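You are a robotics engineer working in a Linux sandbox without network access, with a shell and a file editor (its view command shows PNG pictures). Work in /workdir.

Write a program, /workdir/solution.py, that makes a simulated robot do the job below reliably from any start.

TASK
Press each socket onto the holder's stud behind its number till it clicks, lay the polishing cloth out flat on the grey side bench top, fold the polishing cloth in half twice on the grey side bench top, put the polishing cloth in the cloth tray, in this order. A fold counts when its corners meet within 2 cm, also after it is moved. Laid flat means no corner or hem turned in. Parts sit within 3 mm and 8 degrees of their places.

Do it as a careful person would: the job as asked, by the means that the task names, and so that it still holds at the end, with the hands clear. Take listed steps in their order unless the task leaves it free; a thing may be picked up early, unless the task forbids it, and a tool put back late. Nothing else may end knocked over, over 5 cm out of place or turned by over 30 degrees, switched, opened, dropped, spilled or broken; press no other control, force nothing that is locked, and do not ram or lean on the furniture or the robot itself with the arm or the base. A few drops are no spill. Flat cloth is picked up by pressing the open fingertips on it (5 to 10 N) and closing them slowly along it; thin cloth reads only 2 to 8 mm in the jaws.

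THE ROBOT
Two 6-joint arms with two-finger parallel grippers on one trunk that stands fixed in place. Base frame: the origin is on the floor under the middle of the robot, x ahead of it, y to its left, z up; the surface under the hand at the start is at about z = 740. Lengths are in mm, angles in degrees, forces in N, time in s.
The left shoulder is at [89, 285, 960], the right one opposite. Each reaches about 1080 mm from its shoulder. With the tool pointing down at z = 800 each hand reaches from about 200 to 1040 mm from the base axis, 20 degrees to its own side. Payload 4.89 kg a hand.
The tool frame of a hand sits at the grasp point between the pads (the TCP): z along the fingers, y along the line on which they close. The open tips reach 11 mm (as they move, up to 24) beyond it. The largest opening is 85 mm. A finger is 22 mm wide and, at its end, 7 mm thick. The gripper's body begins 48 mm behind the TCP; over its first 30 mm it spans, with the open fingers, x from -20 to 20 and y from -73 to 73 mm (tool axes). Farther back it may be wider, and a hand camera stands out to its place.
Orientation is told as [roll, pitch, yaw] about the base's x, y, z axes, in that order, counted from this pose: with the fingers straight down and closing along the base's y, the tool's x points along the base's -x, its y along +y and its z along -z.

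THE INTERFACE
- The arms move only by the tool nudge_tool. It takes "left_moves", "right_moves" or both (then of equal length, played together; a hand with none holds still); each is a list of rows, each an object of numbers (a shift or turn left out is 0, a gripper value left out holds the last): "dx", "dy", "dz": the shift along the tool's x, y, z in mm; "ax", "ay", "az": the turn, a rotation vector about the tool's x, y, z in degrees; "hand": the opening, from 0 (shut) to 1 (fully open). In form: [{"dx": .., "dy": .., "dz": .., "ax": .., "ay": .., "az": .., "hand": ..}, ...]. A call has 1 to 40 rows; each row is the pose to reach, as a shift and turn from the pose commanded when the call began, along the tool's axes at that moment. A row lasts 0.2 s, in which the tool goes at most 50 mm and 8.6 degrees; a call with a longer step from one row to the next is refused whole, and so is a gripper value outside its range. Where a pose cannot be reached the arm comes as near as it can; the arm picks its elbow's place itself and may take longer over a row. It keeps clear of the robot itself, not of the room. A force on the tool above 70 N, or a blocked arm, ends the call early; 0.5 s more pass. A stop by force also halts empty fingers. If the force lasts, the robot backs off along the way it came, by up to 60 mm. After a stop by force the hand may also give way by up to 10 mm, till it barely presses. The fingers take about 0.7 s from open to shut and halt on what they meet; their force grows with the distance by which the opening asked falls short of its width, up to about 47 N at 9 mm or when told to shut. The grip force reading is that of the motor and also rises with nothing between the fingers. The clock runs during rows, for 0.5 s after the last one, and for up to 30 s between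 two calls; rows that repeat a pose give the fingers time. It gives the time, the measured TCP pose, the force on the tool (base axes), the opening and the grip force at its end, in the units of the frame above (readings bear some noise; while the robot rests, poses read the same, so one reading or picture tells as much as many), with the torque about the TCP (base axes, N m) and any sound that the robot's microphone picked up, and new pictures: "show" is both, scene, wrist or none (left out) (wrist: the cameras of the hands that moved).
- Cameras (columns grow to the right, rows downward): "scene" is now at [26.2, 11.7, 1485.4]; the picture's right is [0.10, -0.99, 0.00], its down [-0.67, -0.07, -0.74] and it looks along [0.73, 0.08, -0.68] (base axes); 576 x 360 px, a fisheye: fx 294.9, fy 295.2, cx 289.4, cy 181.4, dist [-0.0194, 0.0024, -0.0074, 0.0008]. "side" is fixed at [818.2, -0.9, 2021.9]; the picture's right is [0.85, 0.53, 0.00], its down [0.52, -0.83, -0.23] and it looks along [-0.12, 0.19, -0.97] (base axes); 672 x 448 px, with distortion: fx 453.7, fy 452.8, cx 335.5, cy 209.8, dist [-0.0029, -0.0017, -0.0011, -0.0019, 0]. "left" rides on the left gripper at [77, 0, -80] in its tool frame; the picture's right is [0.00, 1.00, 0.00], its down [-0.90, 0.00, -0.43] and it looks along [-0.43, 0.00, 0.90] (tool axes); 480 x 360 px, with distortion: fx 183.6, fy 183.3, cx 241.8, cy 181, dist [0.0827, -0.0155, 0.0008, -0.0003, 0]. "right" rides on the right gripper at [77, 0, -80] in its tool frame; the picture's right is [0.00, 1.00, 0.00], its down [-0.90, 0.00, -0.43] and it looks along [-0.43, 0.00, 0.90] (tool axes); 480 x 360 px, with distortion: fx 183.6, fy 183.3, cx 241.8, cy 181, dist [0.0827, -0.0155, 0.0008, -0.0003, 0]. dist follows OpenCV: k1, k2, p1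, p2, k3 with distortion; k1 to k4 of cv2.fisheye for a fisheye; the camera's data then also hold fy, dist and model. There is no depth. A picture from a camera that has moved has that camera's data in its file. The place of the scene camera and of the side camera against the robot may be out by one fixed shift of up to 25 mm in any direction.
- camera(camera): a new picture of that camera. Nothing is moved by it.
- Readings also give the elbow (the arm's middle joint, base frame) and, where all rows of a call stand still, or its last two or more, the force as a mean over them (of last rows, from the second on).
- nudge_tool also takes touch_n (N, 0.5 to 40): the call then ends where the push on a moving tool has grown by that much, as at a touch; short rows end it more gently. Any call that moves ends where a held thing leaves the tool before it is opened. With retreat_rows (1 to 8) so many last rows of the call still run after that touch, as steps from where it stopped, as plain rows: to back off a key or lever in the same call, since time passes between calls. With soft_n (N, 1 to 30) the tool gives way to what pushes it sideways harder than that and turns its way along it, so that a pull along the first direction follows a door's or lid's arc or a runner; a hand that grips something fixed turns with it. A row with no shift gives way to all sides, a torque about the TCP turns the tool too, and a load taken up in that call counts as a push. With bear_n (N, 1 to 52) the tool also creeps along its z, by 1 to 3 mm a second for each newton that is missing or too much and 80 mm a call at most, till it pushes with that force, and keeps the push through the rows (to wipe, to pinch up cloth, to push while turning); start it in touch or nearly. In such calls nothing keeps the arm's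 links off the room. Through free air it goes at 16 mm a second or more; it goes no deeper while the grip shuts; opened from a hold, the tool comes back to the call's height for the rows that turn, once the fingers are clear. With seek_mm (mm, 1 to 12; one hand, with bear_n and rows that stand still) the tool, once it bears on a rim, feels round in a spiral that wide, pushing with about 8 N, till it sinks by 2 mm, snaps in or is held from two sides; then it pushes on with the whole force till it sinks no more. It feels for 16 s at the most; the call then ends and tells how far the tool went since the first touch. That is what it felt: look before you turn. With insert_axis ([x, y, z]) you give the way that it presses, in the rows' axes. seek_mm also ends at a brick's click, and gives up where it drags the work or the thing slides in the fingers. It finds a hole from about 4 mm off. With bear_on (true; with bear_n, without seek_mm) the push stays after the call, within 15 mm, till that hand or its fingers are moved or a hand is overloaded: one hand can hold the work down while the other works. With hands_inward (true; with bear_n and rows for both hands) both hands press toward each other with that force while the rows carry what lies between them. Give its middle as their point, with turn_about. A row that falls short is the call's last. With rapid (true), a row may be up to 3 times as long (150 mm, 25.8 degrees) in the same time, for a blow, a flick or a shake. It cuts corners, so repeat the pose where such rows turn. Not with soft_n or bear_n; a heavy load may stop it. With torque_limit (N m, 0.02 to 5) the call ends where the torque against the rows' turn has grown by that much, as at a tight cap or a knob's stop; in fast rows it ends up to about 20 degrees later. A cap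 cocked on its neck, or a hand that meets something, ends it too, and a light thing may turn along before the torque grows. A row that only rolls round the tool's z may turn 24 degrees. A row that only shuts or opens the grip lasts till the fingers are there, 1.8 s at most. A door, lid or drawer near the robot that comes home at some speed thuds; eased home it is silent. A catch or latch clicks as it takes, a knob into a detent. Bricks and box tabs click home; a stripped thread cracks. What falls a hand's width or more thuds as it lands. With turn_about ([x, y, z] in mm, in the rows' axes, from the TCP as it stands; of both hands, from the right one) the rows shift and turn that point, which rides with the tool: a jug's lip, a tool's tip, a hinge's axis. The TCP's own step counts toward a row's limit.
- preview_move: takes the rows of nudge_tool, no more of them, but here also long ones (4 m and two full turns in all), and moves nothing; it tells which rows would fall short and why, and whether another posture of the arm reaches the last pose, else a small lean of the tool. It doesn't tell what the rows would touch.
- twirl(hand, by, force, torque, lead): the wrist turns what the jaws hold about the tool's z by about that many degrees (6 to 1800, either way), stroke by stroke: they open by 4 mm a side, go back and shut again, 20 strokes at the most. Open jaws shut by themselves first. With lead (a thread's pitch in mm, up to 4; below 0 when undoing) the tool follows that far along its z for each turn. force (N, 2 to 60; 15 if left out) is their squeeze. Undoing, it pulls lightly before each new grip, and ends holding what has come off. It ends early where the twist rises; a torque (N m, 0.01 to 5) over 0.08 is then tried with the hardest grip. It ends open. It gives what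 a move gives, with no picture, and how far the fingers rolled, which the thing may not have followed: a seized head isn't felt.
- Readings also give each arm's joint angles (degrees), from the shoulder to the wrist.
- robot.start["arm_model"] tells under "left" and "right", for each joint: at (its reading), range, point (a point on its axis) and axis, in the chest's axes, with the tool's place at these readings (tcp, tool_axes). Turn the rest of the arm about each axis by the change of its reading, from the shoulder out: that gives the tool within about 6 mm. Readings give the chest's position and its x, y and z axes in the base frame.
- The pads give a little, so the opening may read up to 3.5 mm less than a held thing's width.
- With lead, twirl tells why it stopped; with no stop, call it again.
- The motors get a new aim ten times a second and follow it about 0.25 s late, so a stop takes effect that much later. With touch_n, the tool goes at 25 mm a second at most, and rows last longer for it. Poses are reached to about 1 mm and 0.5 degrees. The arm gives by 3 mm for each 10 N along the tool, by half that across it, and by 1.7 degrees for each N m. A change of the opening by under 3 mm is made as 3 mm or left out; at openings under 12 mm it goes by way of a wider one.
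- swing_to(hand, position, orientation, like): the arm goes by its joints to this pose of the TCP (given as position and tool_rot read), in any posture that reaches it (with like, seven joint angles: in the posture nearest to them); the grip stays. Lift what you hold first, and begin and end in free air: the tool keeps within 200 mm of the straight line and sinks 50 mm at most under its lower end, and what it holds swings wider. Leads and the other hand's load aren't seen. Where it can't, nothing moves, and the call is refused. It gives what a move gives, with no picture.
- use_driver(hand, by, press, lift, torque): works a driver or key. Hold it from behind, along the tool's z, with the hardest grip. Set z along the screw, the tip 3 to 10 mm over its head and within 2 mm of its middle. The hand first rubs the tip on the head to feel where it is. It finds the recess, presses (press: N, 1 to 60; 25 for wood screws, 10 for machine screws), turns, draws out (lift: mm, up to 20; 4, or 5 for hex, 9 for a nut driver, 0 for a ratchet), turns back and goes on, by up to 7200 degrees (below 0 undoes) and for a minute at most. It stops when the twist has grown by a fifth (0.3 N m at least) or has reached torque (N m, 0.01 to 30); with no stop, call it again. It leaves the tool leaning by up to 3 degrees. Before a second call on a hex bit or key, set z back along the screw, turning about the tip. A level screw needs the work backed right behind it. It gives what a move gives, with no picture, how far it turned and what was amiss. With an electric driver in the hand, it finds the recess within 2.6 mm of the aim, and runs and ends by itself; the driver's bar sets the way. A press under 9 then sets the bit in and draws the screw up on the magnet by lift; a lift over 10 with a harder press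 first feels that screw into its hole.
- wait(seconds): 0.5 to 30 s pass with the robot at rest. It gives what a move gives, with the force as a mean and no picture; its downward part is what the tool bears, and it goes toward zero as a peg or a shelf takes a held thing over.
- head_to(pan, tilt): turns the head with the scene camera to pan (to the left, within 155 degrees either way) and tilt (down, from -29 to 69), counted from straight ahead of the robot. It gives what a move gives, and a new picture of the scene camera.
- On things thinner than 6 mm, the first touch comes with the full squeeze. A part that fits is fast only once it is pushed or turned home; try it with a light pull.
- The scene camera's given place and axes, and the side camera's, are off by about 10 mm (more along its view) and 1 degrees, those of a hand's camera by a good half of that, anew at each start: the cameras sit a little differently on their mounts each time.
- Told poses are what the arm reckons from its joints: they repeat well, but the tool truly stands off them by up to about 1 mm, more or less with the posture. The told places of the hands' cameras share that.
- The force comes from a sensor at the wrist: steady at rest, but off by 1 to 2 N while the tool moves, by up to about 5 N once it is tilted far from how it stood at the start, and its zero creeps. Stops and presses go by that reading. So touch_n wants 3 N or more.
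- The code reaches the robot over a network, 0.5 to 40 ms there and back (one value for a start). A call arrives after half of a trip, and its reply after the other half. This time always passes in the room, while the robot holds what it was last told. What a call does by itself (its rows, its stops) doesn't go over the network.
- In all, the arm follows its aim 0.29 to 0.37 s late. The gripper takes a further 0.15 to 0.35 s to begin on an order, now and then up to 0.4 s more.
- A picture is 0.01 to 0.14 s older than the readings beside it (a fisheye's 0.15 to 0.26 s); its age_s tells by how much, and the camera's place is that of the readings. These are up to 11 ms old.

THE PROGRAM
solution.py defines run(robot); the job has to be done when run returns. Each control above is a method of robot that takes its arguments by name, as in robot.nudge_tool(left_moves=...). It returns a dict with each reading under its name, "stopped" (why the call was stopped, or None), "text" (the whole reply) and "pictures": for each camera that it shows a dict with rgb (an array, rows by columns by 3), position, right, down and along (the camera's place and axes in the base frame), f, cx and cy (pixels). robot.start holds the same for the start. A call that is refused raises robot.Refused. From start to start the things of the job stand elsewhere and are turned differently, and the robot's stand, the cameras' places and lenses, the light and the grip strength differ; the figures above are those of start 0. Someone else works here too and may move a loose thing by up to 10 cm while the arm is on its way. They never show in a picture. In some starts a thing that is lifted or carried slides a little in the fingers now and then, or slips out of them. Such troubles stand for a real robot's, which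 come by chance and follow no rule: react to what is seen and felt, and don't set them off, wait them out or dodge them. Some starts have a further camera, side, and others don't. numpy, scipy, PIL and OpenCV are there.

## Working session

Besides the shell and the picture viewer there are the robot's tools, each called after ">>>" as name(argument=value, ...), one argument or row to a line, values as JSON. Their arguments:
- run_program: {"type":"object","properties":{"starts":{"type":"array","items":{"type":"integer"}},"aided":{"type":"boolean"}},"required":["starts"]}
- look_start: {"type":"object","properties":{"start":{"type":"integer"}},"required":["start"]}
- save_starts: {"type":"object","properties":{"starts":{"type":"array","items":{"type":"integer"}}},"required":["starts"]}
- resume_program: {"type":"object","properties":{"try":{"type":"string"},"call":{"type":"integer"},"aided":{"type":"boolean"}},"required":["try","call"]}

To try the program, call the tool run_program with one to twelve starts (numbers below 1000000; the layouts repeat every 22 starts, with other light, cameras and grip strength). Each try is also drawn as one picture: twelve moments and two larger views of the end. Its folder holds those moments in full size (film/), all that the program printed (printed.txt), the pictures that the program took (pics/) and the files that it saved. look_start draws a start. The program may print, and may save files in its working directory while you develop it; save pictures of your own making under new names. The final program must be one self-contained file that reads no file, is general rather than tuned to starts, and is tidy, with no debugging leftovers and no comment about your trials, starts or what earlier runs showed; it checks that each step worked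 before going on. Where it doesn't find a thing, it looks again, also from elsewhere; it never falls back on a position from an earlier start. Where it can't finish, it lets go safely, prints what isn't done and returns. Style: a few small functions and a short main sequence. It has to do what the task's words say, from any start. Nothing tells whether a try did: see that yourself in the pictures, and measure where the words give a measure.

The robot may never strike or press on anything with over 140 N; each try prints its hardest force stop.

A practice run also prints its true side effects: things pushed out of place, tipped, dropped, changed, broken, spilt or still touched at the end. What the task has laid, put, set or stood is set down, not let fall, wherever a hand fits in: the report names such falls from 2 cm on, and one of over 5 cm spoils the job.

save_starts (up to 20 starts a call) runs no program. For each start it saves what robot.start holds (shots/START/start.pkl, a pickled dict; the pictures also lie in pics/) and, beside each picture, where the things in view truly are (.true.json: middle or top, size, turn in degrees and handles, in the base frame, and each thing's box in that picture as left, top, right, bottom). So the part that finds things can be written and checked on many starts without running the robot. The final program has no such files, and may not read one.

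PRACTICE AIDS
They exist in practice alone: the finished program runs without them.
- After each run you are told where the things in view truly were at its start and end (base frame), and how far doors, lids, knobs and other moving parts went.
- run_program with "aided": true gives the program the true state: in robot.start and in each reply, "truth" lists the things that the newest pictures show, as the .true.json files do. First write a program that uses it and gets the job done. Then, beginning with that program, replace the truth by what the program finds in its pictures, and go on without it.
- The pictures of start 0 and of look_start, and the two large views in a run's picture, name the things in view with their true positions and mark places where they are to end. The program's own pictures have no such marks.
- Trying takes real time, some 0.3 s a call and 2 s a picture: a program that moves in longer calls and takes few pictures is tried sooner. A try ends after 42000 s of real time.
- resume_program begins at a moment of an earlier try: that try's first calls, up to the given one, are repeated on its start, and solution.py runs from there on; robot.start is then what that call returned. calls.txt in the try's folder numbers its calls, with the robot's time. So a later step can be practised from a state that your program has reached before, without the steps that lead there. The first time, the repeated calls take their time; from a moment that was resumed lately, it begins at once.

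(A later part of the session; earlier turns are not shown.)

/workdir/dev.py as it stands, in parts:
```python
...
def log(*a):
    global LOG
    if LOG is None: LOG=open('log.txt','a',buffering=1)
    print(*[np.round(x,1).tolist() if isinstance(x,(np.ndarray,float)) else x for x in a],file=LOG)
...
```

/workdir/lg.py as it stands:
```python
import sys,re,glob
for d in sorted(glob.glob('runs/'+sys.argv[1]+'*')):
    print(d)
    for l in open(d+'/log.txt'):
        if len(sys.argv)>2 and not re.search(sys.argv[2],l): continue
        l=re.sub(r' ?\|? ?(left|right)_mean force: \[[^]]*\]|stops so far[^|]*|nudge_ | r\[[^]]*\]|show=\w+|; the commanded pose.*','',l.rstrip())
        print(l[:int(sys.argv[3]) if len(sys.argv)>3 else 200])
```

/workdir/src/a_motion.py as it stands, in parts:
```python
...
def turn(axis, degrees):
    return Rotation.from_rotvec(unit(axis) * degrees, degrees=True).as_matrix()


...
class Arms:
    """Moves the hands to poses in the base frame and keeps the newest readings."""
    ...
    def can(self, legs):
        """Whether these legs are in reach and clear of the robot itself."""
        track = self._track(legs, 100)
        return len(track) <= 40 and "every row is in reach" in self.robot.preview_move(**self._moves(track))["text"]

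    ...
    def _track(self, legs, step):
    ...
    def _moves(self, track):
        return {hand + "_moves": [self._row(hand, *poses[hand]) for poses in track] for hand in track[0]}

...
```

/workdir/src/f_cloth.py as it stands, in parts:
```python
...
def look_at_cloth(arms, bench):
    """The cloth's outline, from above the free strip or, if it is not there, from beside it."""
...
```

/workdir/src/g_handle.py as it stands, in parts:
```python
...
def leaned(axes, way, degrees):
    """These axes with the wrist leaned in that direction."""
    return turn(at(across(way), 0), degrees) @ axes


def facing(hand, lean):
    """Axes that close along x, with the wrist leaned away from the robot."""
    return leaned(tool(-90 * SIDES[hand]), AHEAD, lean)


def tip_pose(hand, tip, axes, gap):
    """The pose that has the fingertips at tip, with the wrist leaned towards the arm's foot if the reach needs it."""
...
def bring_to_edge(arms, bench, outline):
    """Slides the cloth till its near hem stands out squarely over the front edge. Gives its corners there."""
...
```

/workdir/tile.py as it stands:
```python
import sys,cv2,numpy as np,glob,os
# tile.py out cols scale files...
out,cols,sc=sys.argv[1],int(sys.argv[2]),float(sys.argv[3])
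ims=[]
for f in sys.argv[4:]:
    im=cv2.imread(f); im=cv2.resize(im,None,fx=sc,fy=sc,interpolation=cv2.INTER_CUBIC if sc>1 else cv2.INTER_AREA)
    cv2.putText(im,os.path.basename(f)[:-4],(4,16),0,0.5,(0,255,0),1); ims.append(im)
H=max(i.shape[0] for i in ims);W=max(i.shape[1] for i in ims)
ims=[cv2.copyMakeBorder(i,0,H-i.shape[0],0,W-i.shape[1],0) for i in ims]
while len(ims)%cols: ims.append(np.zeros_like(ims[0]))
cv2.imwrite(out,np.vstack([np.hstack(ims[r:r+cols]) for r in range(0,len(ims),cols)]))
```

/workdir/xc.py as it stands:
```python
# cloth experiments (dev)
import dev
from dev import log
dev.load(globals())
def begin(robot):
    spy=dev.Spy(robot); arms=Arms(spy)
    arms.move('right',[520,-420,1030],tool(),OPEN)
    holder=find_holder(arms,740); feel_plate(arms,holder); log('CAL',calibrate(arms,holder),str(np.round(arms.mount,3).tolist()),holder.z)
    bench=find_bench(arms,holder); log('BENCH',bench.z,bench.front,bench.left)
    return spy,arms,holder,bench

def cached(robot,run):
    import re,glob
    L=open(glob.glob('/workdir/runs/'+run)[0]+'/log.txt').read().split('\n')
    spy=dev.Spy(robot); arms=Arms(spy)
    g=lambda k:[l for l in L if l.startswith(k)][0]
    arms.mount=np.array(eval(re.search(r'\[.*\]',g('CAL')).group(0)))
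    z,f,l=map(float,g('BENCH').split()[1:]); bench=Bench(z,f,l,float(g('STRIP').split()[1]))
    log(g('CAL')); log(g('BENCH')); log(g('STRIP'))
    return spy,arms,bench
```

```bash
cd /workdir && cat pk.py pz.py; ls runs/039_start3/*.pkl runs/039_start9/*.pkl | tr '\n' ' '; python pk.py 3 1 runs/039_start3/p111_left.pkl runs/039_start3/p115_left.pkl runs/039_start3/p116_left.pkl runs/039_start9/p094_left.pkl runs/039_start9/p098_left.pkl runs/039_start9/p099_left.pkl
```

```text
import sys,pickle,cv2,numpy as np,subprocess,os
fs=[]
os.makedirs('/tmp/pk',exist_ok=True)
for k,f in enumerate(sys.argv[3:]):
    p=pickle.load(open(f,'rb')); n=f'/tmp/pk/{f.split("/")[-2][9:]}_{os.path.basename(f)[1:-4]}.png'; cv2.imwrite(n,p['rgb'][:,:,::-1]); fs.append(n)
subprocess.run(['python3','/workdir/tile.py','/workdir/pics/a.png',sys.argv[1],sys.argv[2]]+fs)
# pz.py cols zoom r0 r1 c0 c1 files : crops of pkl pictures
import sys,pickle,cv2,numpy as np,os
cols,z=int(sys.argv[1]),float(sys.argv[2]); r0,r1,c0,c1=map(int,sys.argv[3:7]); ims=[]
for f in sys.argv[7:]:
    im=cv2.resize(pickle.load(open(f,'rb'))['rgb'][r0:r1,c0:c1,::-1],None,fx=z,fy=z,interpolation=cv2.INTER_CUBIC); cv2.putText(im,f.split('/')[-2][9:]+os.path.basename(f)[:-4],(4,16),0,0.5,(0,255,0),1); ims.append(im)
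while len(ims)%cols: ims.append(np.zeros_like(ims[0]))
cv2.imwrite('/workdir/pics/a.png',np.vstack([np.hstack(ims[r:r+cols]) for r in range(0,len(ims),cols)]))
runs/039_start3/p003_left.pkl runs/039_start3/p008_left.pkl runs/039_start3/p010_left.pkl runs/039_start3/p012_left.pkl runs/039_start3/p014_left.pkl runs/039_start3/p016_left.pkl runs/039_start3/p018_left.pkl runs/039_start3/p020_left.pkl runs/039_start3/p022_left.pkl runs/039_start3/p025_right.pkl runs/039_start3/p027_right.pkl runs/039_start3/p029_right.pkl runs/039_start3/p031_right.pkl runs/039_start3/p039_right.pkl runs/039_start3/p041_right.pkl runs/039_start3/p044_left.pkl runs/039_start3/p059_left.pkl runs/039_start3/p074_left.pkl runs/039_start3/p089_left.pkl runs/039_start3/p104_left.pkl runs/039_start3/p111_left.pkl runs/039_start3/p111_right.pkl runs/039_start3/p115_left.pkl runs/039_start3/p116_left.pkl runs/039_start3/p116_right.pkl runs/039_start3/p121_left.pkl runs/039_start3/p128_left.pkl runs/039_start3/p135_left.pkl runs/039_start3/p135_right.pkl runs/039_start3/p139_left.pkl runs/039_start3/p140_left.pkl runs/039_start3/p140_right.pkl runs/039_start3/p145_left.pkl runs/039_start3/p152_right.pkl runs/039_start3/p154_right.pkl runs/039_start3/p157_right.pkl runs/039_start3/p158_right.pkl runs/039_start3/p159_right.pkl runs/039_start3/p160_right.pkl runs/039_start3/p164_right.pkl runs/039_start3/p166_right.pkl runs/039_start3/p168_right.pkl runs/039_start3/p170_right.pkl runs/039_start3/p178_right.pkl runs/039_start3/p180_right.pkl runs/039_start9/p003_left.pkl runs/039_start9/p008_left.pkl runs/039_start9/p010_left.pkl runs/039_start9/p012_left.pkl runs/039_start9/p014_left.pkl runs/039_start9/p016_left.pkl runs/039_start9/p018_left.pkl runs/039_start9/p020_left.pkl runs/039_start9/p022_left.pkl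 runs/039_start9/p025_right.pkl runs/039_start9/p027_right.pkl runs/039_start9/p029_right.pkl runs/039_start9/p031_right.pkl runs/039_start9/p039_right.pkl runs/039_start9/p042_left.pkl runs/039_start9/p057_left.pkl runs/039_start9/p072_left.pkl runs/039_start9/p087_left.pkl runs/039_start9/p094_left.pkl runs/039_start9/p094_right.pkl runs/039_start9/p098_left.pkl runs/039_start9/p099_left.pkl runs/039_start9/p099_right.pkl runs/039_start9/p104_left.pkl runs/039_start9/p111_left.pkl runs/039_start9/p118_left.pkl runs/039_start9/p118_right.pkl runs/039_start9/p122_left.pkl runs/039_start9/p123_left.pkl runs/039_start9/p123_right.pkl runs/039_start9/p128_left.pkl runs/039_start9/p130_right.pkl runs/039_start9/p138_right.pkl runs/039_start9/p140_right.pkl 
```

View /workdir/pics/a.png

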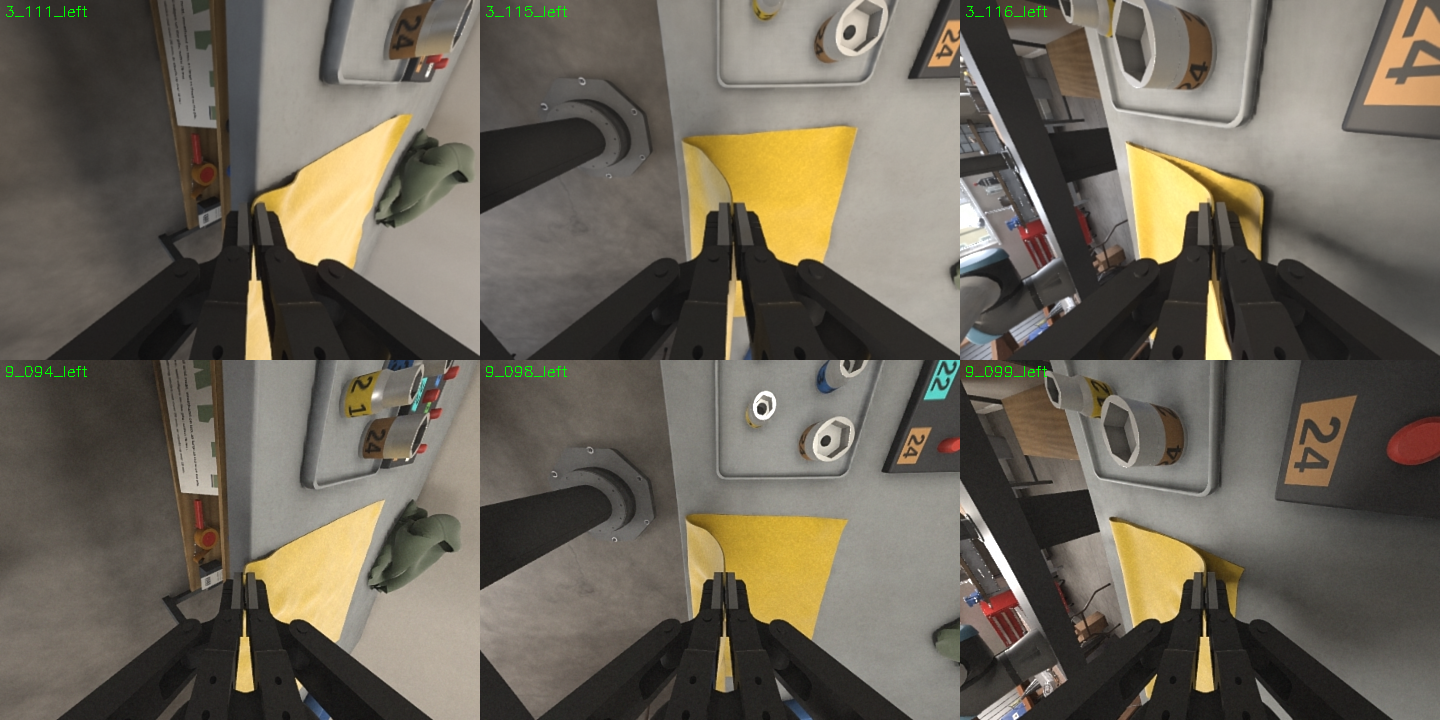

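```bash
cd /workdir && grep -n -B3 -A3 '^FLAT' runs/039_start14/log.txt | cut -c1-200; sed -n 85,96p runs/039_start14/calls.txt | cut -c1-150
cat > solution.py <<'EOF'
import sys; sys.path.insert(0,'/workdir')
from xc import *
def run(robot):
    spy,arms,bench=cached(robot,'039_start14'); arms.halt_on_loss=False
    o=look_at_cloth(arms,bench)
    corners = bring_to_edge(arms, bench, o)
    ys = {"left": corners[0, 1] - 16, "right": corners[1, 1] + 16}
    def poses(x, height, gap):
        return {hand: tip_pose(hand, np.array([bench.front + x, y, bench.z + height]) + gap / 2 * facing("left", -42)[:, 1], facing(hand, -42), gap)
                for hand, y in ys.items()}
    above = {hand: ([bench.front + 20, y + 50 * SIDES[hand], bench.z + 200], facing(hand, 0), 80) for hand, y in ys.items()}
    arms.go([above], show='wrist')
    arms.go([poses(-55, 14, 80)], show='wrist')
    arms.go([poses(-6, -41, 80)], step=15, hold=1, show='wrist')
    S=np.linspace(0,1,13)[1:]
    for part in (S[:3],S[3:6],S[6:9],S[9:11],S[11:]):
        arms.go([poses(-6 + 2 * share, min(-41 + 55 * share, 1), 80 * (1 - share)) for share in part], hold=1, show='wrist')
EOF
```

```text
120-    CLOTH [[512, 183, 741], [510, -150, 741], [840, -157, 752], [843, 177, 752]] 0.98 753.0
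121-OUTLINE 87 area 0.997 [[511.5, 185.9], [509.3, -150.8], [843.5, -155.0], [846.8, 176.5]] sides [336.7, 334.2, 331.4, 335.5] flaws [2.7, 3.8]
122-CORNERS [333, 330, 334, 331, 473, 467]
123:FLAT
124-#88 nudge_ slide t=193.4 (3s) L[560.0,164.8,777.0] r[0,0,-90] F[0.1,0.0,0.6] g14.8/0 R[557.1,-131.5,775.7] r[0,0,90] F[0.3,-0.2,-0.2] g15.2/0 
125-#89 nudge_ slide t=195.3 (7s) L[560.3,164.9,769.2] r[0,0,-90] F[0.2,0.3,0.5] g14.8/0 R[557.2,-131.4,765.7] r[0,0,90] F[0.3,-0.4,1.5] g15.2/0 bear_n=5 
126-#90 nudge_ slide t=197.6 (15s) L[506.6,156.0,766.2] r[0,0,-90] F[1.7,0.2,5.2] g14.8/0 R[506.4,-136.2,765.6] r[0,0,90] F[1.8,-0.3,5.0] g15.2/0 bear_n=5 
85 186.1 s nudge_tool
86 189.4 s nudge_tool
87 189.4 s camera
88 193.4 s nudge_tool
89 195.3 s nudge_tool
90 197.6 s nudge_tool
91 199.1 s nudge_tool
92 201.3 s nudge_tool
93 203.2 s nudge_tool
94 207.2 s nudge_tool
95 209.9 s nudge_tool
96 213.8 s nudge_tool
```

>>> resume_program(
  try="039_start14",
  call=87,
  aided=true,
)

```text
start 14: the program ran to its end; ended at 215 s after 15 calls; force stops 0; side effects: sk cloth is still touched; picture: runs/040_start14/film.png
truly, at the start (base frame, mm): ten millimetre socket middle [570.0, 449.0, 763.0], turned -90.0 degrees; eleven millimetre socket middle [630.0, 425.0, 763.0], turned -53.0 degrees; twelve millimetre socket middle [570.0, 304.0, 763.0], turned -16.0 degrees; thirteen millimetre socket middle [630.0, 328.0, 763.0], turned 21.0 degrees; fourteen millimetre socket middle [630.0, 522.0, 763.0], turned 58.0 degrees; fifteen millimetre socket middle [570.0, 352.0, 763.0], turned 95.0 degrees; seventeen millimetre socket middle [630.0, 376.0, 763.0], turned 132.0 degrees; nineteen millimetre socket middle [570.0, 401.0, 763.0], turned 169.0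 degrees; twenty-one millimetre socket middle [630.0, 473.0, 763.0], turned -154.0 degrees; twenty-two millimetre socket middle [570.0, 498.0, 763.0], turned -117.0 degrees; twenty-four millimetre socket middle [630.0, 279.0, 763.0], turned -80.0 degrees; polishing cloth middle [700.0, 8.0, 760.0], its own corners [[709.0, 138.0, 741.0], [690.0, 18.0, 741.0], [642.0, -115.0, 741.0], [689.0, -96.0, 752.0]], 20% lying open; grey side bench top top [813.0, 95.0, 740.0], turned -90.0 degrees; cloth tray inside top [652.0, -291.0, 744.0], turned -91.0 degrees; draining pan middle [600.0, 400.0, 746.0], turned -90.0 degrees; socket holder middle [770.0, 375.0, 751.0], turned -90.0 degrees
truly, at the end (base frame, mm): ten millimetre socket middle [570.0, 449.0, 763.0], turned -90.0 degrees; eleven millimetre socket middle [630.0, 425.0, 763.0], turned -53.0 degrees; twelve millimetre socket middle [570.0, 304.0, 763.0], turned -16.0 degrees; thirteen millimetre socket middle [630.0, 328.0, 763.0], turned 21.0 degrees; fourteen millimetre socket middle [630.0, 522.0, 763.0], turned 58.0 degrees; fifteen millimetre socket middle [570.0, 352.0, 763.0], turned 95.0 degrees; seventeen millimetre socket middle [630.0, 376.0, 763.0], turned 132.0 degrees; nineteen millimetre socket middle [570.0, 401.0, 763.0], turned 169.0 degrees; twenty-one millimetre socket middle [630.0, 473.0, 763.0], turned -154.0 degrees; twenty-two millimetre socket middle [570.0, 498.0, 763.0], turned -117.0 degrees; twenty-four millimetre socket middle [630.0, 279.0, 763.0], turned -80.0 degrees; polishing cloth middle [613.0, 7.0, 742.0], its own corners [[467.0, 173.0, 747.0], [475.0, -149.0, 740.0], [776.0, -167.0, 750.0], [774.0, 170.0, 751.0]], 94% lying open; grey side bench top top [813.0, 95.0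, 740.0], turned -90.0 degrees; cloth tray inside top [652.0, -340.0, 744.0], turned -92.0 degrees; cloth tray middle [652.0, -340.0, 757.0], turned -92.0 degrees; draining pan middle [600.0, 400.0, 746.0], turned -90.0 degrees
```

```bash
cd /workdir && python lg.py 040 'CLOTH|nudge' 170 | tail -22; python pz.py 4 1.5 90 330 110 370 $(ls runs/040_start14/p0*_left.pkl | tail -8)
```

```text
runs/040_start14
#1 park t=190.4 (1s) R[570.0,-290.8,1011.1] F[0.3,-0.3,-0.2] g40.1/0
#2 look t=191.5 (1s) L[617.3,10.6,1120.9] F[0.1,0.4,-0.1] g85.1/0
    CLOTH [[512, 183, 741], [510, -150, 741], [840, -157, 752], [843, 177, 752]] 0.98 753.0
#4 slide t=195.6 (3s) L[559.2,164.2,776.8] F[-0.1,0.1,0.3] g14.8/0 R[558.8,-129.8,776.0] F[-0.3,-0.3,0.2] g15.2/0
#5 slide t=197.5 (4s) L[559.4,164.2,767.6] F[-0.2,-0.3,0.7] g14.8/0 R[558.6,-129.8,766.1] F[0.3,-0.3,1.0] g15.2/0 bear_n=5
#6 slide t=199.8 (7s) L[506.3,156.0,765.8] F[1.9,-0.2,4.7] g14.8/0 R[506.6,-136.7,765.7] F[1.5,0.0,4.2] g15.2/0 bear_n=5
#7 slide t=201.3 (3s) L[505.2,155.6,872.6] F[-0.1,0.3,0.1] g14.8/0 R[505.8,-136.9,872.3] F[0.4,-0.2,-0.4] g15.2/0
#8  t=203.0 (3s) L[499.1,211.3,938.4] F[-0.2,-0.3,0.1] g80.0/0 R[498.6,-193.4,938.4] F[0.1,-0.1,-0.1] g80.4/0 
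    CLOTH [[474, 175, 726], [471, -156, 723], [788, -168, 752], [795, 167, 752]] 0.97 753.0
#9  t=204.9 (3s) L[445.7,161.6,789.1] F[-0.7,0.0,1.1] g80.0/0 R[446.1,-143.1,788.9] F[-1.4,-4.0,2.0] g80.4/0 
#10  t=206.8 (3s) L[495.0,161.5,733.4] F[-1.0,0.3,1.3] g80.0/0 R[495.1,-142.9,732.9] F[-1.2,-3.5,1.6] g80.4/0 
#11  t=208.3 (3s) L[484.0,161.4,744.8] F[-0.6,0.2,0.7] g60.0/0 R[484.1,-142.6,744.5] F[-0.8,-3.6,1.4] g60.0/0 
#12  t=209.8 (5s) L[475.1,161.1,754.7] F[-0.8,0.1,0.6] g40.5/0 R[475.1,-142.2,754.6] F[-1.3,-3.8,1.2] g40.9/0 
    CLOTH [[472, 174, 730], [467, -156, 736], [788, -168, 752], [795, 167, 752]] 0.98 753.0
#13  t=211.4 (6s) L[466.6,161.5,762.8] F[-0.7,0.5,0.7] g20.3/0 R[466.8,-142.8,763.2] F[-1.0,-3.9,1.7] g19.6/0 
    CLOTH [[470, 174, 746], [472, -154, 750], [788, -168, 752], [795, 167, 752]] 0.99 765.0
#14  t=213.3 (8s) L[461.7,160.5,761.1] F[0.1,0.1,3.6] g8.4/21 R[461.8,-142.7,759.3] F[-1.2,-3.5,1.0] g6.1/0 
    CLOTH [[469, 173, 748], [477, -149, 741], [779, -167, 751], [778, 170, 751]] 0.96 754.0
#15  t=215.1 (8s) L[460.4,160.4,760.3] F[0.9,1.1,8.0] g8.4/22 R[459.9,-142.5,757.3] F[-1.0,-3.1,2.2] g2.5/48 
    CLOTH [[467, 173, 747], [475, -149, 740], [776, -167, 750], [774, 170, 751]] 0.94 753.0
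```

View /workdir/pics/a.png

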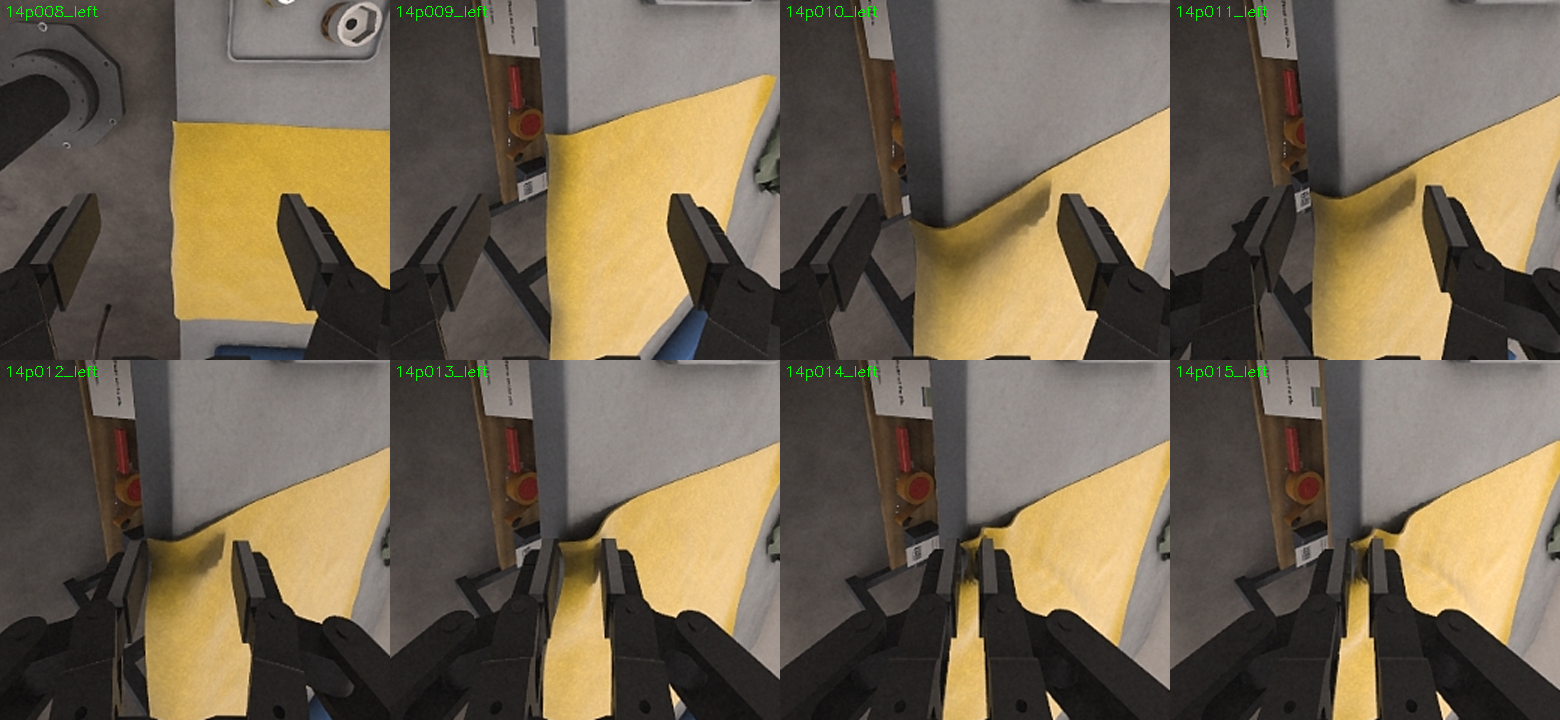

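```bash
cd /workdir && for s in 10 14 19; do echo "== $s"; awk '/^EXCESS/{n++; if(n==2){f=1; print last}} /CLOTH/{last=$0} f&&/CLOTH|FACES| stow |TRAY/{print}' runs/039_start$s/log.txt | sed -e 's/nudge_ //; s/ F\[[^]]*\]//g; s/show=wrist//' | cut -c1-130 | head -15; done; ls runs/039_start1[049]/p1[3-6]*.pkl | tr '\n' ' '
```

```text
== 10
    CLOTH [[680, -30, 745], [678, -48, 744], [686, -55, 744], [662, -46, 746]] 0.27 774.0
    CLOTH [[623, -24, 745], [624, -44, 745], [633, -50, 744], [608, -44, 746]] 0.27 765.0
TRAY [682.3, -340.0] [237.3, 236.7] 22.7
    CLOTH [[609, -26, 746], [611, -46, 744], [620, -51, 744], [591, -45, 746]] 0.27 768.0
FACES [5.6]
#154 stow t=363.1 (88s) R[739.7,-299.8,966.0] r[0,0,112] g3.2/38  
    CLOTH [[752, -349, 806], [737, -364, 804], [741, -374, 791], [764, -358, 822]] 0.07 974.0
#155 stow t=365.0 (16s) R[760.4,-307.6,921.1] r[0,0,113] g3.2/38  
    CLOTH [[768, -356, 760], [753, -370, 760], [756, -380, 746], [789, -364, 776]] 0.07 929.0
#156 stow t=370.2 (51s) R[620.8,-366.0,779.8] r[-20,0,112] g3.2/38  
    CLOTH [[764, -369, 747], [768, -380, 745], [739, -399, 745], [758, -382, 747]] 0.22 786.0
#157 stow t=371.3 (10s) R[620.8,-366.2,783.7] r[-20,0,112] g24.4/0 
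#158 stow t=373.7 (8s) R[611.1,-370.2,891.8] r[0,0,113] g24.0/0 
    CLOTH [[766, -369, 746], [769, -381, 745], [740, -399, 745], [760, -383, 747]] 0.24 778.0
TRAY [682.2, -339.9] [237.1, 236.6] 22.7
== 14
    CLOTH [[687, -68, 744], [674, -75, 755], [680, -75, 762], [680, -75, 744]] 0.26 767.0
    CLOTH [[625, -73, 744], [613, -80, 755], [618, -79, 761], [619, -80, 743]] 0.26 764.0
TRAY [647.9, -341.1] [239.3, 239.8] -2.1
    CLOTH [[611, -69, 743], [599, -76, 754], [603, -75, 759], [605, -76, 743]] 0.24 776.0
FACES [4.8]
#139 stow t=325.9 (89s) R[711.2,-329.0,966.9] r[0,0,88] g3.6/47  
    CLOTH [[695, -392, 798], [701, -390, 808], [708, -401, 808], [674, -395, 807]] 0.08 976.0
#140 stow t=327.9 (18s) R[731.4,-344.6,922.4] r[0,0,88] g3.6/48  
    CLOTH [[715, -407, 753], [721, -406, 763], [728, -416, 763], [692, -408, 762]] 0.08 931.0
#141 stow t=333.1 (51s) R[580.5,-338.6,781.3] r[-20,0,88] g4.0/47  
    CLOTH [[688, -403, 753], [707, -395, 745], [714, -415, 755], [677, -417, 745]] 0.21 791.0
#142 stow t=334.2 (11s) R[580.4,-338.4,784.8] r[-20,0,88] g23.9/0 
#143 stow t=336.7 (11s) R[570.1,-338.2,891.9] r[0,0,88] g23.9/0 
    CLOTH [[688, -403, 753], [707, -396, 745], [715, -417, 753], [677, -417, 745]] 0.23 788.0
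TRAY [648.0, -341.3] [238.8, 239.4] -2.1
== 19
    CLOTH [[633, -37, 741], [631, -57, 741], [626, -61, 750], [627, -31, 752]] 0.26 770.0
    CLOTH [[577, -31, 741], [575, -51, 741], [569, -55, 749], [570, -26, 751]] 0.28 770.0
TRAY [605.1, -336.7] [239.3, 240.0] 21.1
    CLOTH [[568, -30, 741], [566, -50, 741], [561, -53, 749], [558, -24, 751]] 0.27 771.0
FACES [9.4]
#139 stow t=317.5 (66s) R[671.7,-310.4,966.5] r[0,0,111] g3.5/43  
    CLOTH [[695, -386, 818], [696, -380, 800], [703, -367, 797], [704, -319, 807]] 0.08 973.0
#140 stow t=319.1 (12s) R[684.6,-304.3,921.4] r[0,0,111] g3.5/44  
    CLOTH [[700, -379, 771], [701, -374, 754], [710, -361, 752], [716, -314, 762]] 0.08 928.0
#141 stow t=324.4 (49s) R[544.2,-360.1,779.0] r[-20,0,111] g3.5/44  
    CLOTH [[688, -392, 745], [705, -387, 745], [710, -378, 746], [687, -332, 749]] 0.24 786.0
#142 stow t=325.4 (8s) R[544.2,-360.1,783.9] r[-20,0,111] g23.8/0 
#143 stow t=327.8 (11s) R[534.3,-362.8,891.3] r[0,0,111] g23.8/0 
    CLOTH [[688, -393, 745], [704, -388, 745], [709, -379, 745], [688, -332, 749]] 0.26 786.0
TRAY [605.3, -336.6] [239.0, 239.9] 21.2
runs/039_start10/p133_left.pkl runs/039_start10/p133_right.pkl runs/039_start10/p137_left.pkl runs/039_start10/p138_left.pkl runs/039_start10/p138_right.pkl runs/039_start10/p143_left.pkl runs/039_start10/p150_right.pkl runs/039_start10/p153_right.pkl runs/039_start10/p154_right.pkl runs/039_start10/p155_right.pkl runs/039_start10/p156_right.pkl runs/039_start10/p160_right.pkl runs/039_start10/p162_right.pkl runs/039_start14/p135_right.pkl runs/039_start14/p138_right.pkl runs/039_start14/p139_right.pkl runs/039_start14/p140_right.pkl runs/039_start14/p141_right.pkl runs/039_start14/p145_right.pkl runs/039_start14/p147_right.pkl runs/039_start14/p155_right.pkl runs/039_start14/p157_right.pkl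 runs/039_start19/p135_right.pkl runs/039_start19/p138_right.pkl runs/039_start19/p139_right.pkl runs/039_start19/p140_right.pkl runs/039_start19/p141_right.pkl runs/039_start19/p145_right.pkl runs/039_start19/p147_right.pkl runs/039_start19/p155_right.pkl runs/039_start19/p157_right.pkl 
```

```bash
cd /workdir && cat > solution.py <<'EOF'
import sys; sys.path.insert(0,'/workdir')
from xc import *
def run(robot):
    arms=Arms(robot)
    arms.go([{h:([450,230*SIDES[h],940],facing(h,0),60) for h in HANDS}])
    for front in (429,479):
      for mid,half in ((20,150),(70,150),(20,68),(-30,68)):
        for lean in (-50,-58,-66,-75):
            out=[]
            for psi in (0,15,30):
                def poses(x,h,lean,psi):
                    d={}
                    for hand in HANDS:
                        ax=leaned(turn([1,0,0],-SIDES[hand]*psi)@facing(hand,0),AHEAD,lean)
                        d[hand]=(np.array([front+x,mid+SIDES[hand]*half,740+h])-21*ax[:,2],ax,45)
                    return d
                track=arms._track([poses(20,150,0,0),poses(-30,30,lean,psi),poses(-10,-10,lean,psi),poses(-25,20,lean,psi)],100)
                t=robot.preview_move(**arms._moves(track))['text']
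                out.append('ok' if 'every row is in reach' in t else re.sub(r'\s+',' ',t)[:150])
            log(front,mid,half,lean,out)
EOF
```

```text
(no output)
```

>>> run_program(
  starts=[19],
  aided=true,
)

```text
start 19: the program ran to its end; ended at 4 s after 97 calls; force stops 0; side effects: none; picture: runs/041_start19/film.png
truly, at the start (base frame, mm): ten millimetre socket middle [520.0, 449.0, 763.0], turned -90.0 degrees; eleven millimetre socket middle [580.0, 425.0, 763.0], turned -53.0 degrees; twelve millimetre socket middle [520.0, 304.0, 763.0], turned -16.0 degrees; thirteen millimetre socket middle [580.0, 328.0, 763.0], turned 21.0 degrees; fourteen millimetre socket middle [580.0, 522.0, 763.0], turned 58.0 degrees; fifteen millimetre socket middle [520.0, 352.0, 763.0], turned 95.0 degrees; seventeen millimetre socket middle [580.0, 376.0, 763.0], turned 132.0 degrees; nineteen millimetre socket middle [520.0, 401.0, 763.0], turned 169.0 degrees; twenty-one millimetre socket middle [580.0, 473.0, 763.0], turned -154.0 degrees; twenty-two millimetre socket middle [520.0, 498.0, 763.0], turned -117.0 degrees; twenty-four millimetre socket middle [580.0, 279.0, 763.0], turned -80.0 degrees; polishing cloth middle [650.0, 8.0, 760.0], its own corners [[659.0, 138.0, 741.0], [640.0, 18.0, 741.0], [592.0, -115.0, 741.0], [639.0, -96.0, 752.0]], 20% lying open; grey side bench top top [763.0, 95.0, 740.0], turned -90.0 degrees; cloth tray inside top [611.0, -277.0, 744.0], turned -68.0 degrees; cloth tray middle [611.0, -277.0, 757.0], turned -68.0 degrees; draining pan middle [550.0, 400.0, 746.0], turned -90.0 degrees
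truly, at the end (base frame, mm): ten millimetre socket middle [520.0, 449.0, 763.0], turned -90.0 degrees; eleven millimetre socket middle [580.0, 425.0, 763.0], turned -53.0 degrees; twelve millimetre socket middle [520.0, 304.0, 763.0], turned -16.0 degrees; thirteen millimetre socket middle [580.0, 328.0, 763.0], turned 21.0 degrees; fourteen millimetre socket middle [580.0, 522.0, 763.0], turned 58.0 degrees; fifteen millimetre socket middle [520.0, 352.0, 763.0], turned 95.0 degrees; seventeen millimetre socket middle [580.0, 376.0, 763.0], turned 132.0 degrees; nineteen millimetre socket middle [520.0, 401.0, 763.0], turned 169.0 degrees; twenty-one millimetre socket middle [580.0, 473.0, 763.0], turned -154.0 degrees; twenty-two millimetre socket middle [520.0, 498.0, 763.0], turned -117.0 degrees; twenty-four millimetre socket middle [580.0, 279.0, 763.0], turned -80.0 degrees; polishing cloth middle [650.0, 8.0, 760.0], its own corners [[659.0, 138.0, 741.0], [640.0, 18.0, 741.0], [592.0, -115.0, 741.0], [639.0, -96.0, 752.0]], 20% lying open; grey side bench top top [763.0, 95.0, 740.0], turned -90.0 degrees; cloth tray inside top [611.0, -277.0, 744.0], turned -68.0 degrees; cloth tray middle [611.0, -277.0, 757.0], turned -68.0 degrees; draining pan middle [550.0, 400.0, 746.0], turned -90.0 degrees
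```

```bash
cd /workdir && head -c 900 runs/041_start19/log.txt; echo; python - <<'EOF'
import re
for l in open('/workdir/runs/041_start19/log.txt'):
    a=l.split(' [',1); o=eval('['+a[1])
    print(a[0],[x if x=='ok' else ' '.join(re.findall(r'left|right|row \d+|meet [a-z ]{0,20}|joint \d|too \w+',x)[:4]) for x in o])
EOF
```

```text
429 20 150 -50 ["left hand would fall short: row 10, 11 (row 10: the arm would meet the robot's body; short by 38.0 mm and 0.0 degrees; no clear posture reaches the la", "left hand would fall short: row 9, 10, 11 (row 9: the arm would meet the robot's body; short by 18.0 mm and 7.0 degrees; no clear posture reaches the ", "left hand would fall short: row 8, 9, 10, 11, 12 (row 8: the arm would meet the robot's body; short by 5.0 mm and 2.0 degrees; another posture of the "]
429 20 150 -58 ["left hand would fall short: row 10, 11, 12 (row 10: the arm would meet the robot's body; short by 13.0 mm and 5.0 degrees; no clear posture reaches th", "left hand would fall short: row 9, 10, 11, 12 (row 9: the arm would meet the robot's body; short by 9.0 mm and 4.0 degrees; another posture of the arm", "left hand would fall short: row 9, 10, 11, 12, 13 (row 9: the arm would meet the robot's body; sh
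429 20 150 -50 ['left row 10 row 10 meet the robot', 'left row 9 row 9 meet the robot', 'left row 8 row 8 meet the robot']
429 20 150 -58 ['left row 10 row 10 meet the robot', 'left row 9 row 9 meet the robot', 'left row 9 row 9 meet the robot']
429 20 150 -66 ['left row 10 row 10 meet the robot', 'left row 9 row 9 meet the robot', 'left row 8 row 8 meet the robot']
429 20 150 -75 ['left row 10 row 10 meet the robot', 'left row 10 row 10 meet the robot', 'left row 9 row 9 meet the robot']
429 70 150 -50 ['left row 9 row 9 meet the robot', 'left row 7 row 7 meet the robot', 'left row 7 row 7 meet the robot']
429 70 150 -58 ['left row 9 row 9 meet the robot', 'left row 7 row 7 meet the robot', 'left row 7 row 7 meet the robot']
429 70 150 -66 ['left row 9 row 9 meet the robot', 'left row 8 row 8 meet the robot', 'left row 7 row 7 meet the robot']
429 70 150 -75 ['left row 10 row 10 meet the robot', 'left row 8 row 8 meet the robot', 'left row 7 row 7 meet the robot']
429 20 68 -50 ['left row 10 row 10 meet the robot', 'left row 9 row 9 meet the robot', 'left row 10 row 10 meet the robot']
429 20 68 -58 ['left row 10 row 10 meet the robot', 'left row 10 row 10 meet the robot', 'left row 10 row 10 meet the robot']
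429 20 68 -66 ['left row 10 row 10 meet the robot', 'left row 10 row 10 meet the robot', 'left row 10 row 10 meet the robot']
429 20 68 -75 ['left row 10 row 10 meet the robot', 'left row 10 row 10 meet the robot', 'left row 10 row 10 meet the robot']
429 -30 68 -50 ['left row 10 row 10 meet the robot', 'left row 10 row 10 meet the robot', 'left row 10 row 10 meet the robot']
429 -30 68 -58 ['left row 10 row 10 meet the robot', 'left row 10 row 10 meet the robot', 'left row 10 row 10 meet the robot']
429 -30 68 -66 ['left row 10 row 10 meet the robot', 'left row 10 row 10 meet the robot', 'left row 10 row 10 meet the robot']
429 -30 68 -75 ['left row 10 row 10 meet the robot', 'left row 10 row 10 meet the robot', 'left row 10 row 10 meet the robot']
479 20 150 -50 ['left row 10 row 10 meet the robot', 'left row 10 row 10 meet the robot', 'left row 10 row 10 meet the robot']
479 20 150 -58 ['left row 10 row 10 meet the robot', 'left row 10 row 10 meet the robot', 'left row 10 row 10 meet the robot']
479 20 150 -66 ['left row 10 row 10 meet the robot', 'left row 10 row 10 meet the robot', 'left row 10 row 10 meet the robot']
479 20 150 -75 ['left row 10 row 10 meet the robot', 'left row 10 row 10 meet the robot', 'left row 10 row 10 meet the robot']
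479 70 150 -50 ['left row 10 row 10 meet the robot', 'left row 9 row 9 meet the robot', 'left row 9 row 9 meet the robot']
479 70 150 -58 ['left row 10 row 10 meet the robot', 'left row 9 row 9 meet the robot', 'left row 9 row 9 meet the robot']
479 70 150 -66 ['left row 10 row 10 meet the robot', 'left row 9 row 9 meet the robot', 'left row 9 row 9 meet the robot']
479 70 150 -75 ['left row 10 row 10 meet the robot', 'left row 10 row 10 meet the robot', 'left row 9 row 9 meet the robot']
479 20 68 -50 ['left row 10 row 10 meet the robot', 'left row 10 row 10 meet the robot', 'ok']
479 20 68 -58 ['left row 10 row 10 meet the robot', 'left row 10 row 10 meet the robot', 'left row 11 row 11 meet the robot']
479 20 68 -66 ['left row 10 row 10 meet the robot', 'left row 10 row 10 meet the robot', 'left row 10 row 10 meet the robot']
479 20 68 -75 ['left row 10 row 10 meet the robot', 'left row 10 row 10 meet the robot', 'left row 11 row 11 meet the robot']
479 -30 68 -50 ['right row 11 row 11 meet the robot', 'right row 11 row 11 meet the robot', 'ok']
479 -30 68 -58 ['left row 11 row 11 meet the robot', 'left row 11 row 11 meet the robot', 'left row 12 row 12 meet the robot']
479 -30 68 -66 ['left row 11 row 11 meet the robot', 'left row 11 row 11 meet the robot', 'left row 12 row 12 meet the robot']
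479 -30 68 -75 ['left row 12 row 12 meet the robot', 'left row 11 row 11 meet the robot', 'left row 12 row 12 meet the robot']
```

```bash
cd /workdir && ls runs | awk -F_ '{print $1}' | uniq -c | tail -22 | tr '\n' ';'; echo; ls runs/032*/ | grep -v -E 'pkl|ring' | head -20; cat runs/032*/solution.py | head -60 | cut -c1-200; python lg.py 032 'CLOTH|CORNERS|stow|STOW' 150 | tail -24
```

```text
      1 020;      1 021;      1 022;      1 023;      1 024;      1 025;      1 026;      1 027;      1 028;      1 029;      1 030;      1 031;      1 032;      1 033;      1 034;      8 035;      1 036;      7 037;      1 038;      8 039;      1 040;      1 041;
calls.txt
film
film.png
log.txt
pics
printed.txt
solution.py
import sys; sys.path.insert(0,'/workdir')
from xc import *
def run(robot):
    spy,arms,bench=begin(robot); f=bench.front
    c=corners(spy)[:,:2]; t=spy.thing('cloth tray inside'); T=np.array(t['top'][:2]); yaw=wrap(t['yaw'],90)
    m=np.array(spy.thing('polishing cloth')['centre'][:2]); crease=c[:,0].mean()-166
    arms.go([{'left':([700,300,1000],tool(),None)}])
    slide(arms,bench,np.array([crease+55,m[1]]),np.array([f-24-crease,0]))
    take_hem(arms,bench,{'right':m[1]})
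    report(corners(spy))
    def P(xy,h,lean,way,g=0): return {'right':tip_pose('right',at(xy,bench.z+h),turn(UP,way)@facing('right',lean),g)}
    a=heading(yaw)
    assert arms.go([P([f,m[1]],40,-42,0),P([f+70,m[1]],150,-20,0),P([f+110,m[1]],215,0,0),P(T+70*a,215,0,yaw),P(T+85*a,160,0,yaw)],step=16,hold=2,show='both')
    report(corners(spy))
    assert arms.go([P(T+80*a,142,0,yaw),P(T+10*a,90,-10,yaw),P(T-45*a,40,-20,yaw),P(T-62*a,18,-20,yaw)],step=10,show='both')
    report(corners(spy))
    arms.go([P(T-62*a,24,-20,yaw,24)],hold=1,show='wrist')
    arms.go([P(T-90*a,60,-20,yaw,24),P(T-80*a,130,0,yaw,24)],step=15,show='wrist')
    arms.move('right',at(T,1000),tool(),85,hold=2,show='both')
    report(corners(spy))
runs/032_start4
    CLOTH [[773, 53, 744], [742, 63, 753], [751, 65, 743], [766, 50, 746]] 0.3 760.0
    CLOTH [[694, 53, 745], [663, 62, 753], [672, 65, 743], [687, 50, 746]] 0.3 760.0
    CLOTH [[680, 52, 747], [653, 61, 754], [663, 65, 744], [670, 50, 748]] 0.3 773.0
CORNERS [29, 15, 17, 10, 22, 21]
    CLOTH [[778, -239, 788], [770, -239, 802], [740, -243, 804], [791, -240, 798]] 0.1 968.0
    CLOTH [[788, -237, 746], [779, -237, 760], [750, -241, 762], [802, -238, 756]] 0.1 926.0
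CORNERS [17, 29, 52, 17, 41, 23]
    CLOTH [[787, -239, 750], [760, -236, 757], [757, -226, 747], [777, -240, 751]] 0.2 786.0
CORNERS [28, 14, 25, 10, 33, 18]
    CLOTH [[787, -239, 750], [761, -236, 757], [757, -226, 747], [777, -239, 751]] 0.3 782.0
CORNERS [27, 15, 24, 10, 33, 17]
```

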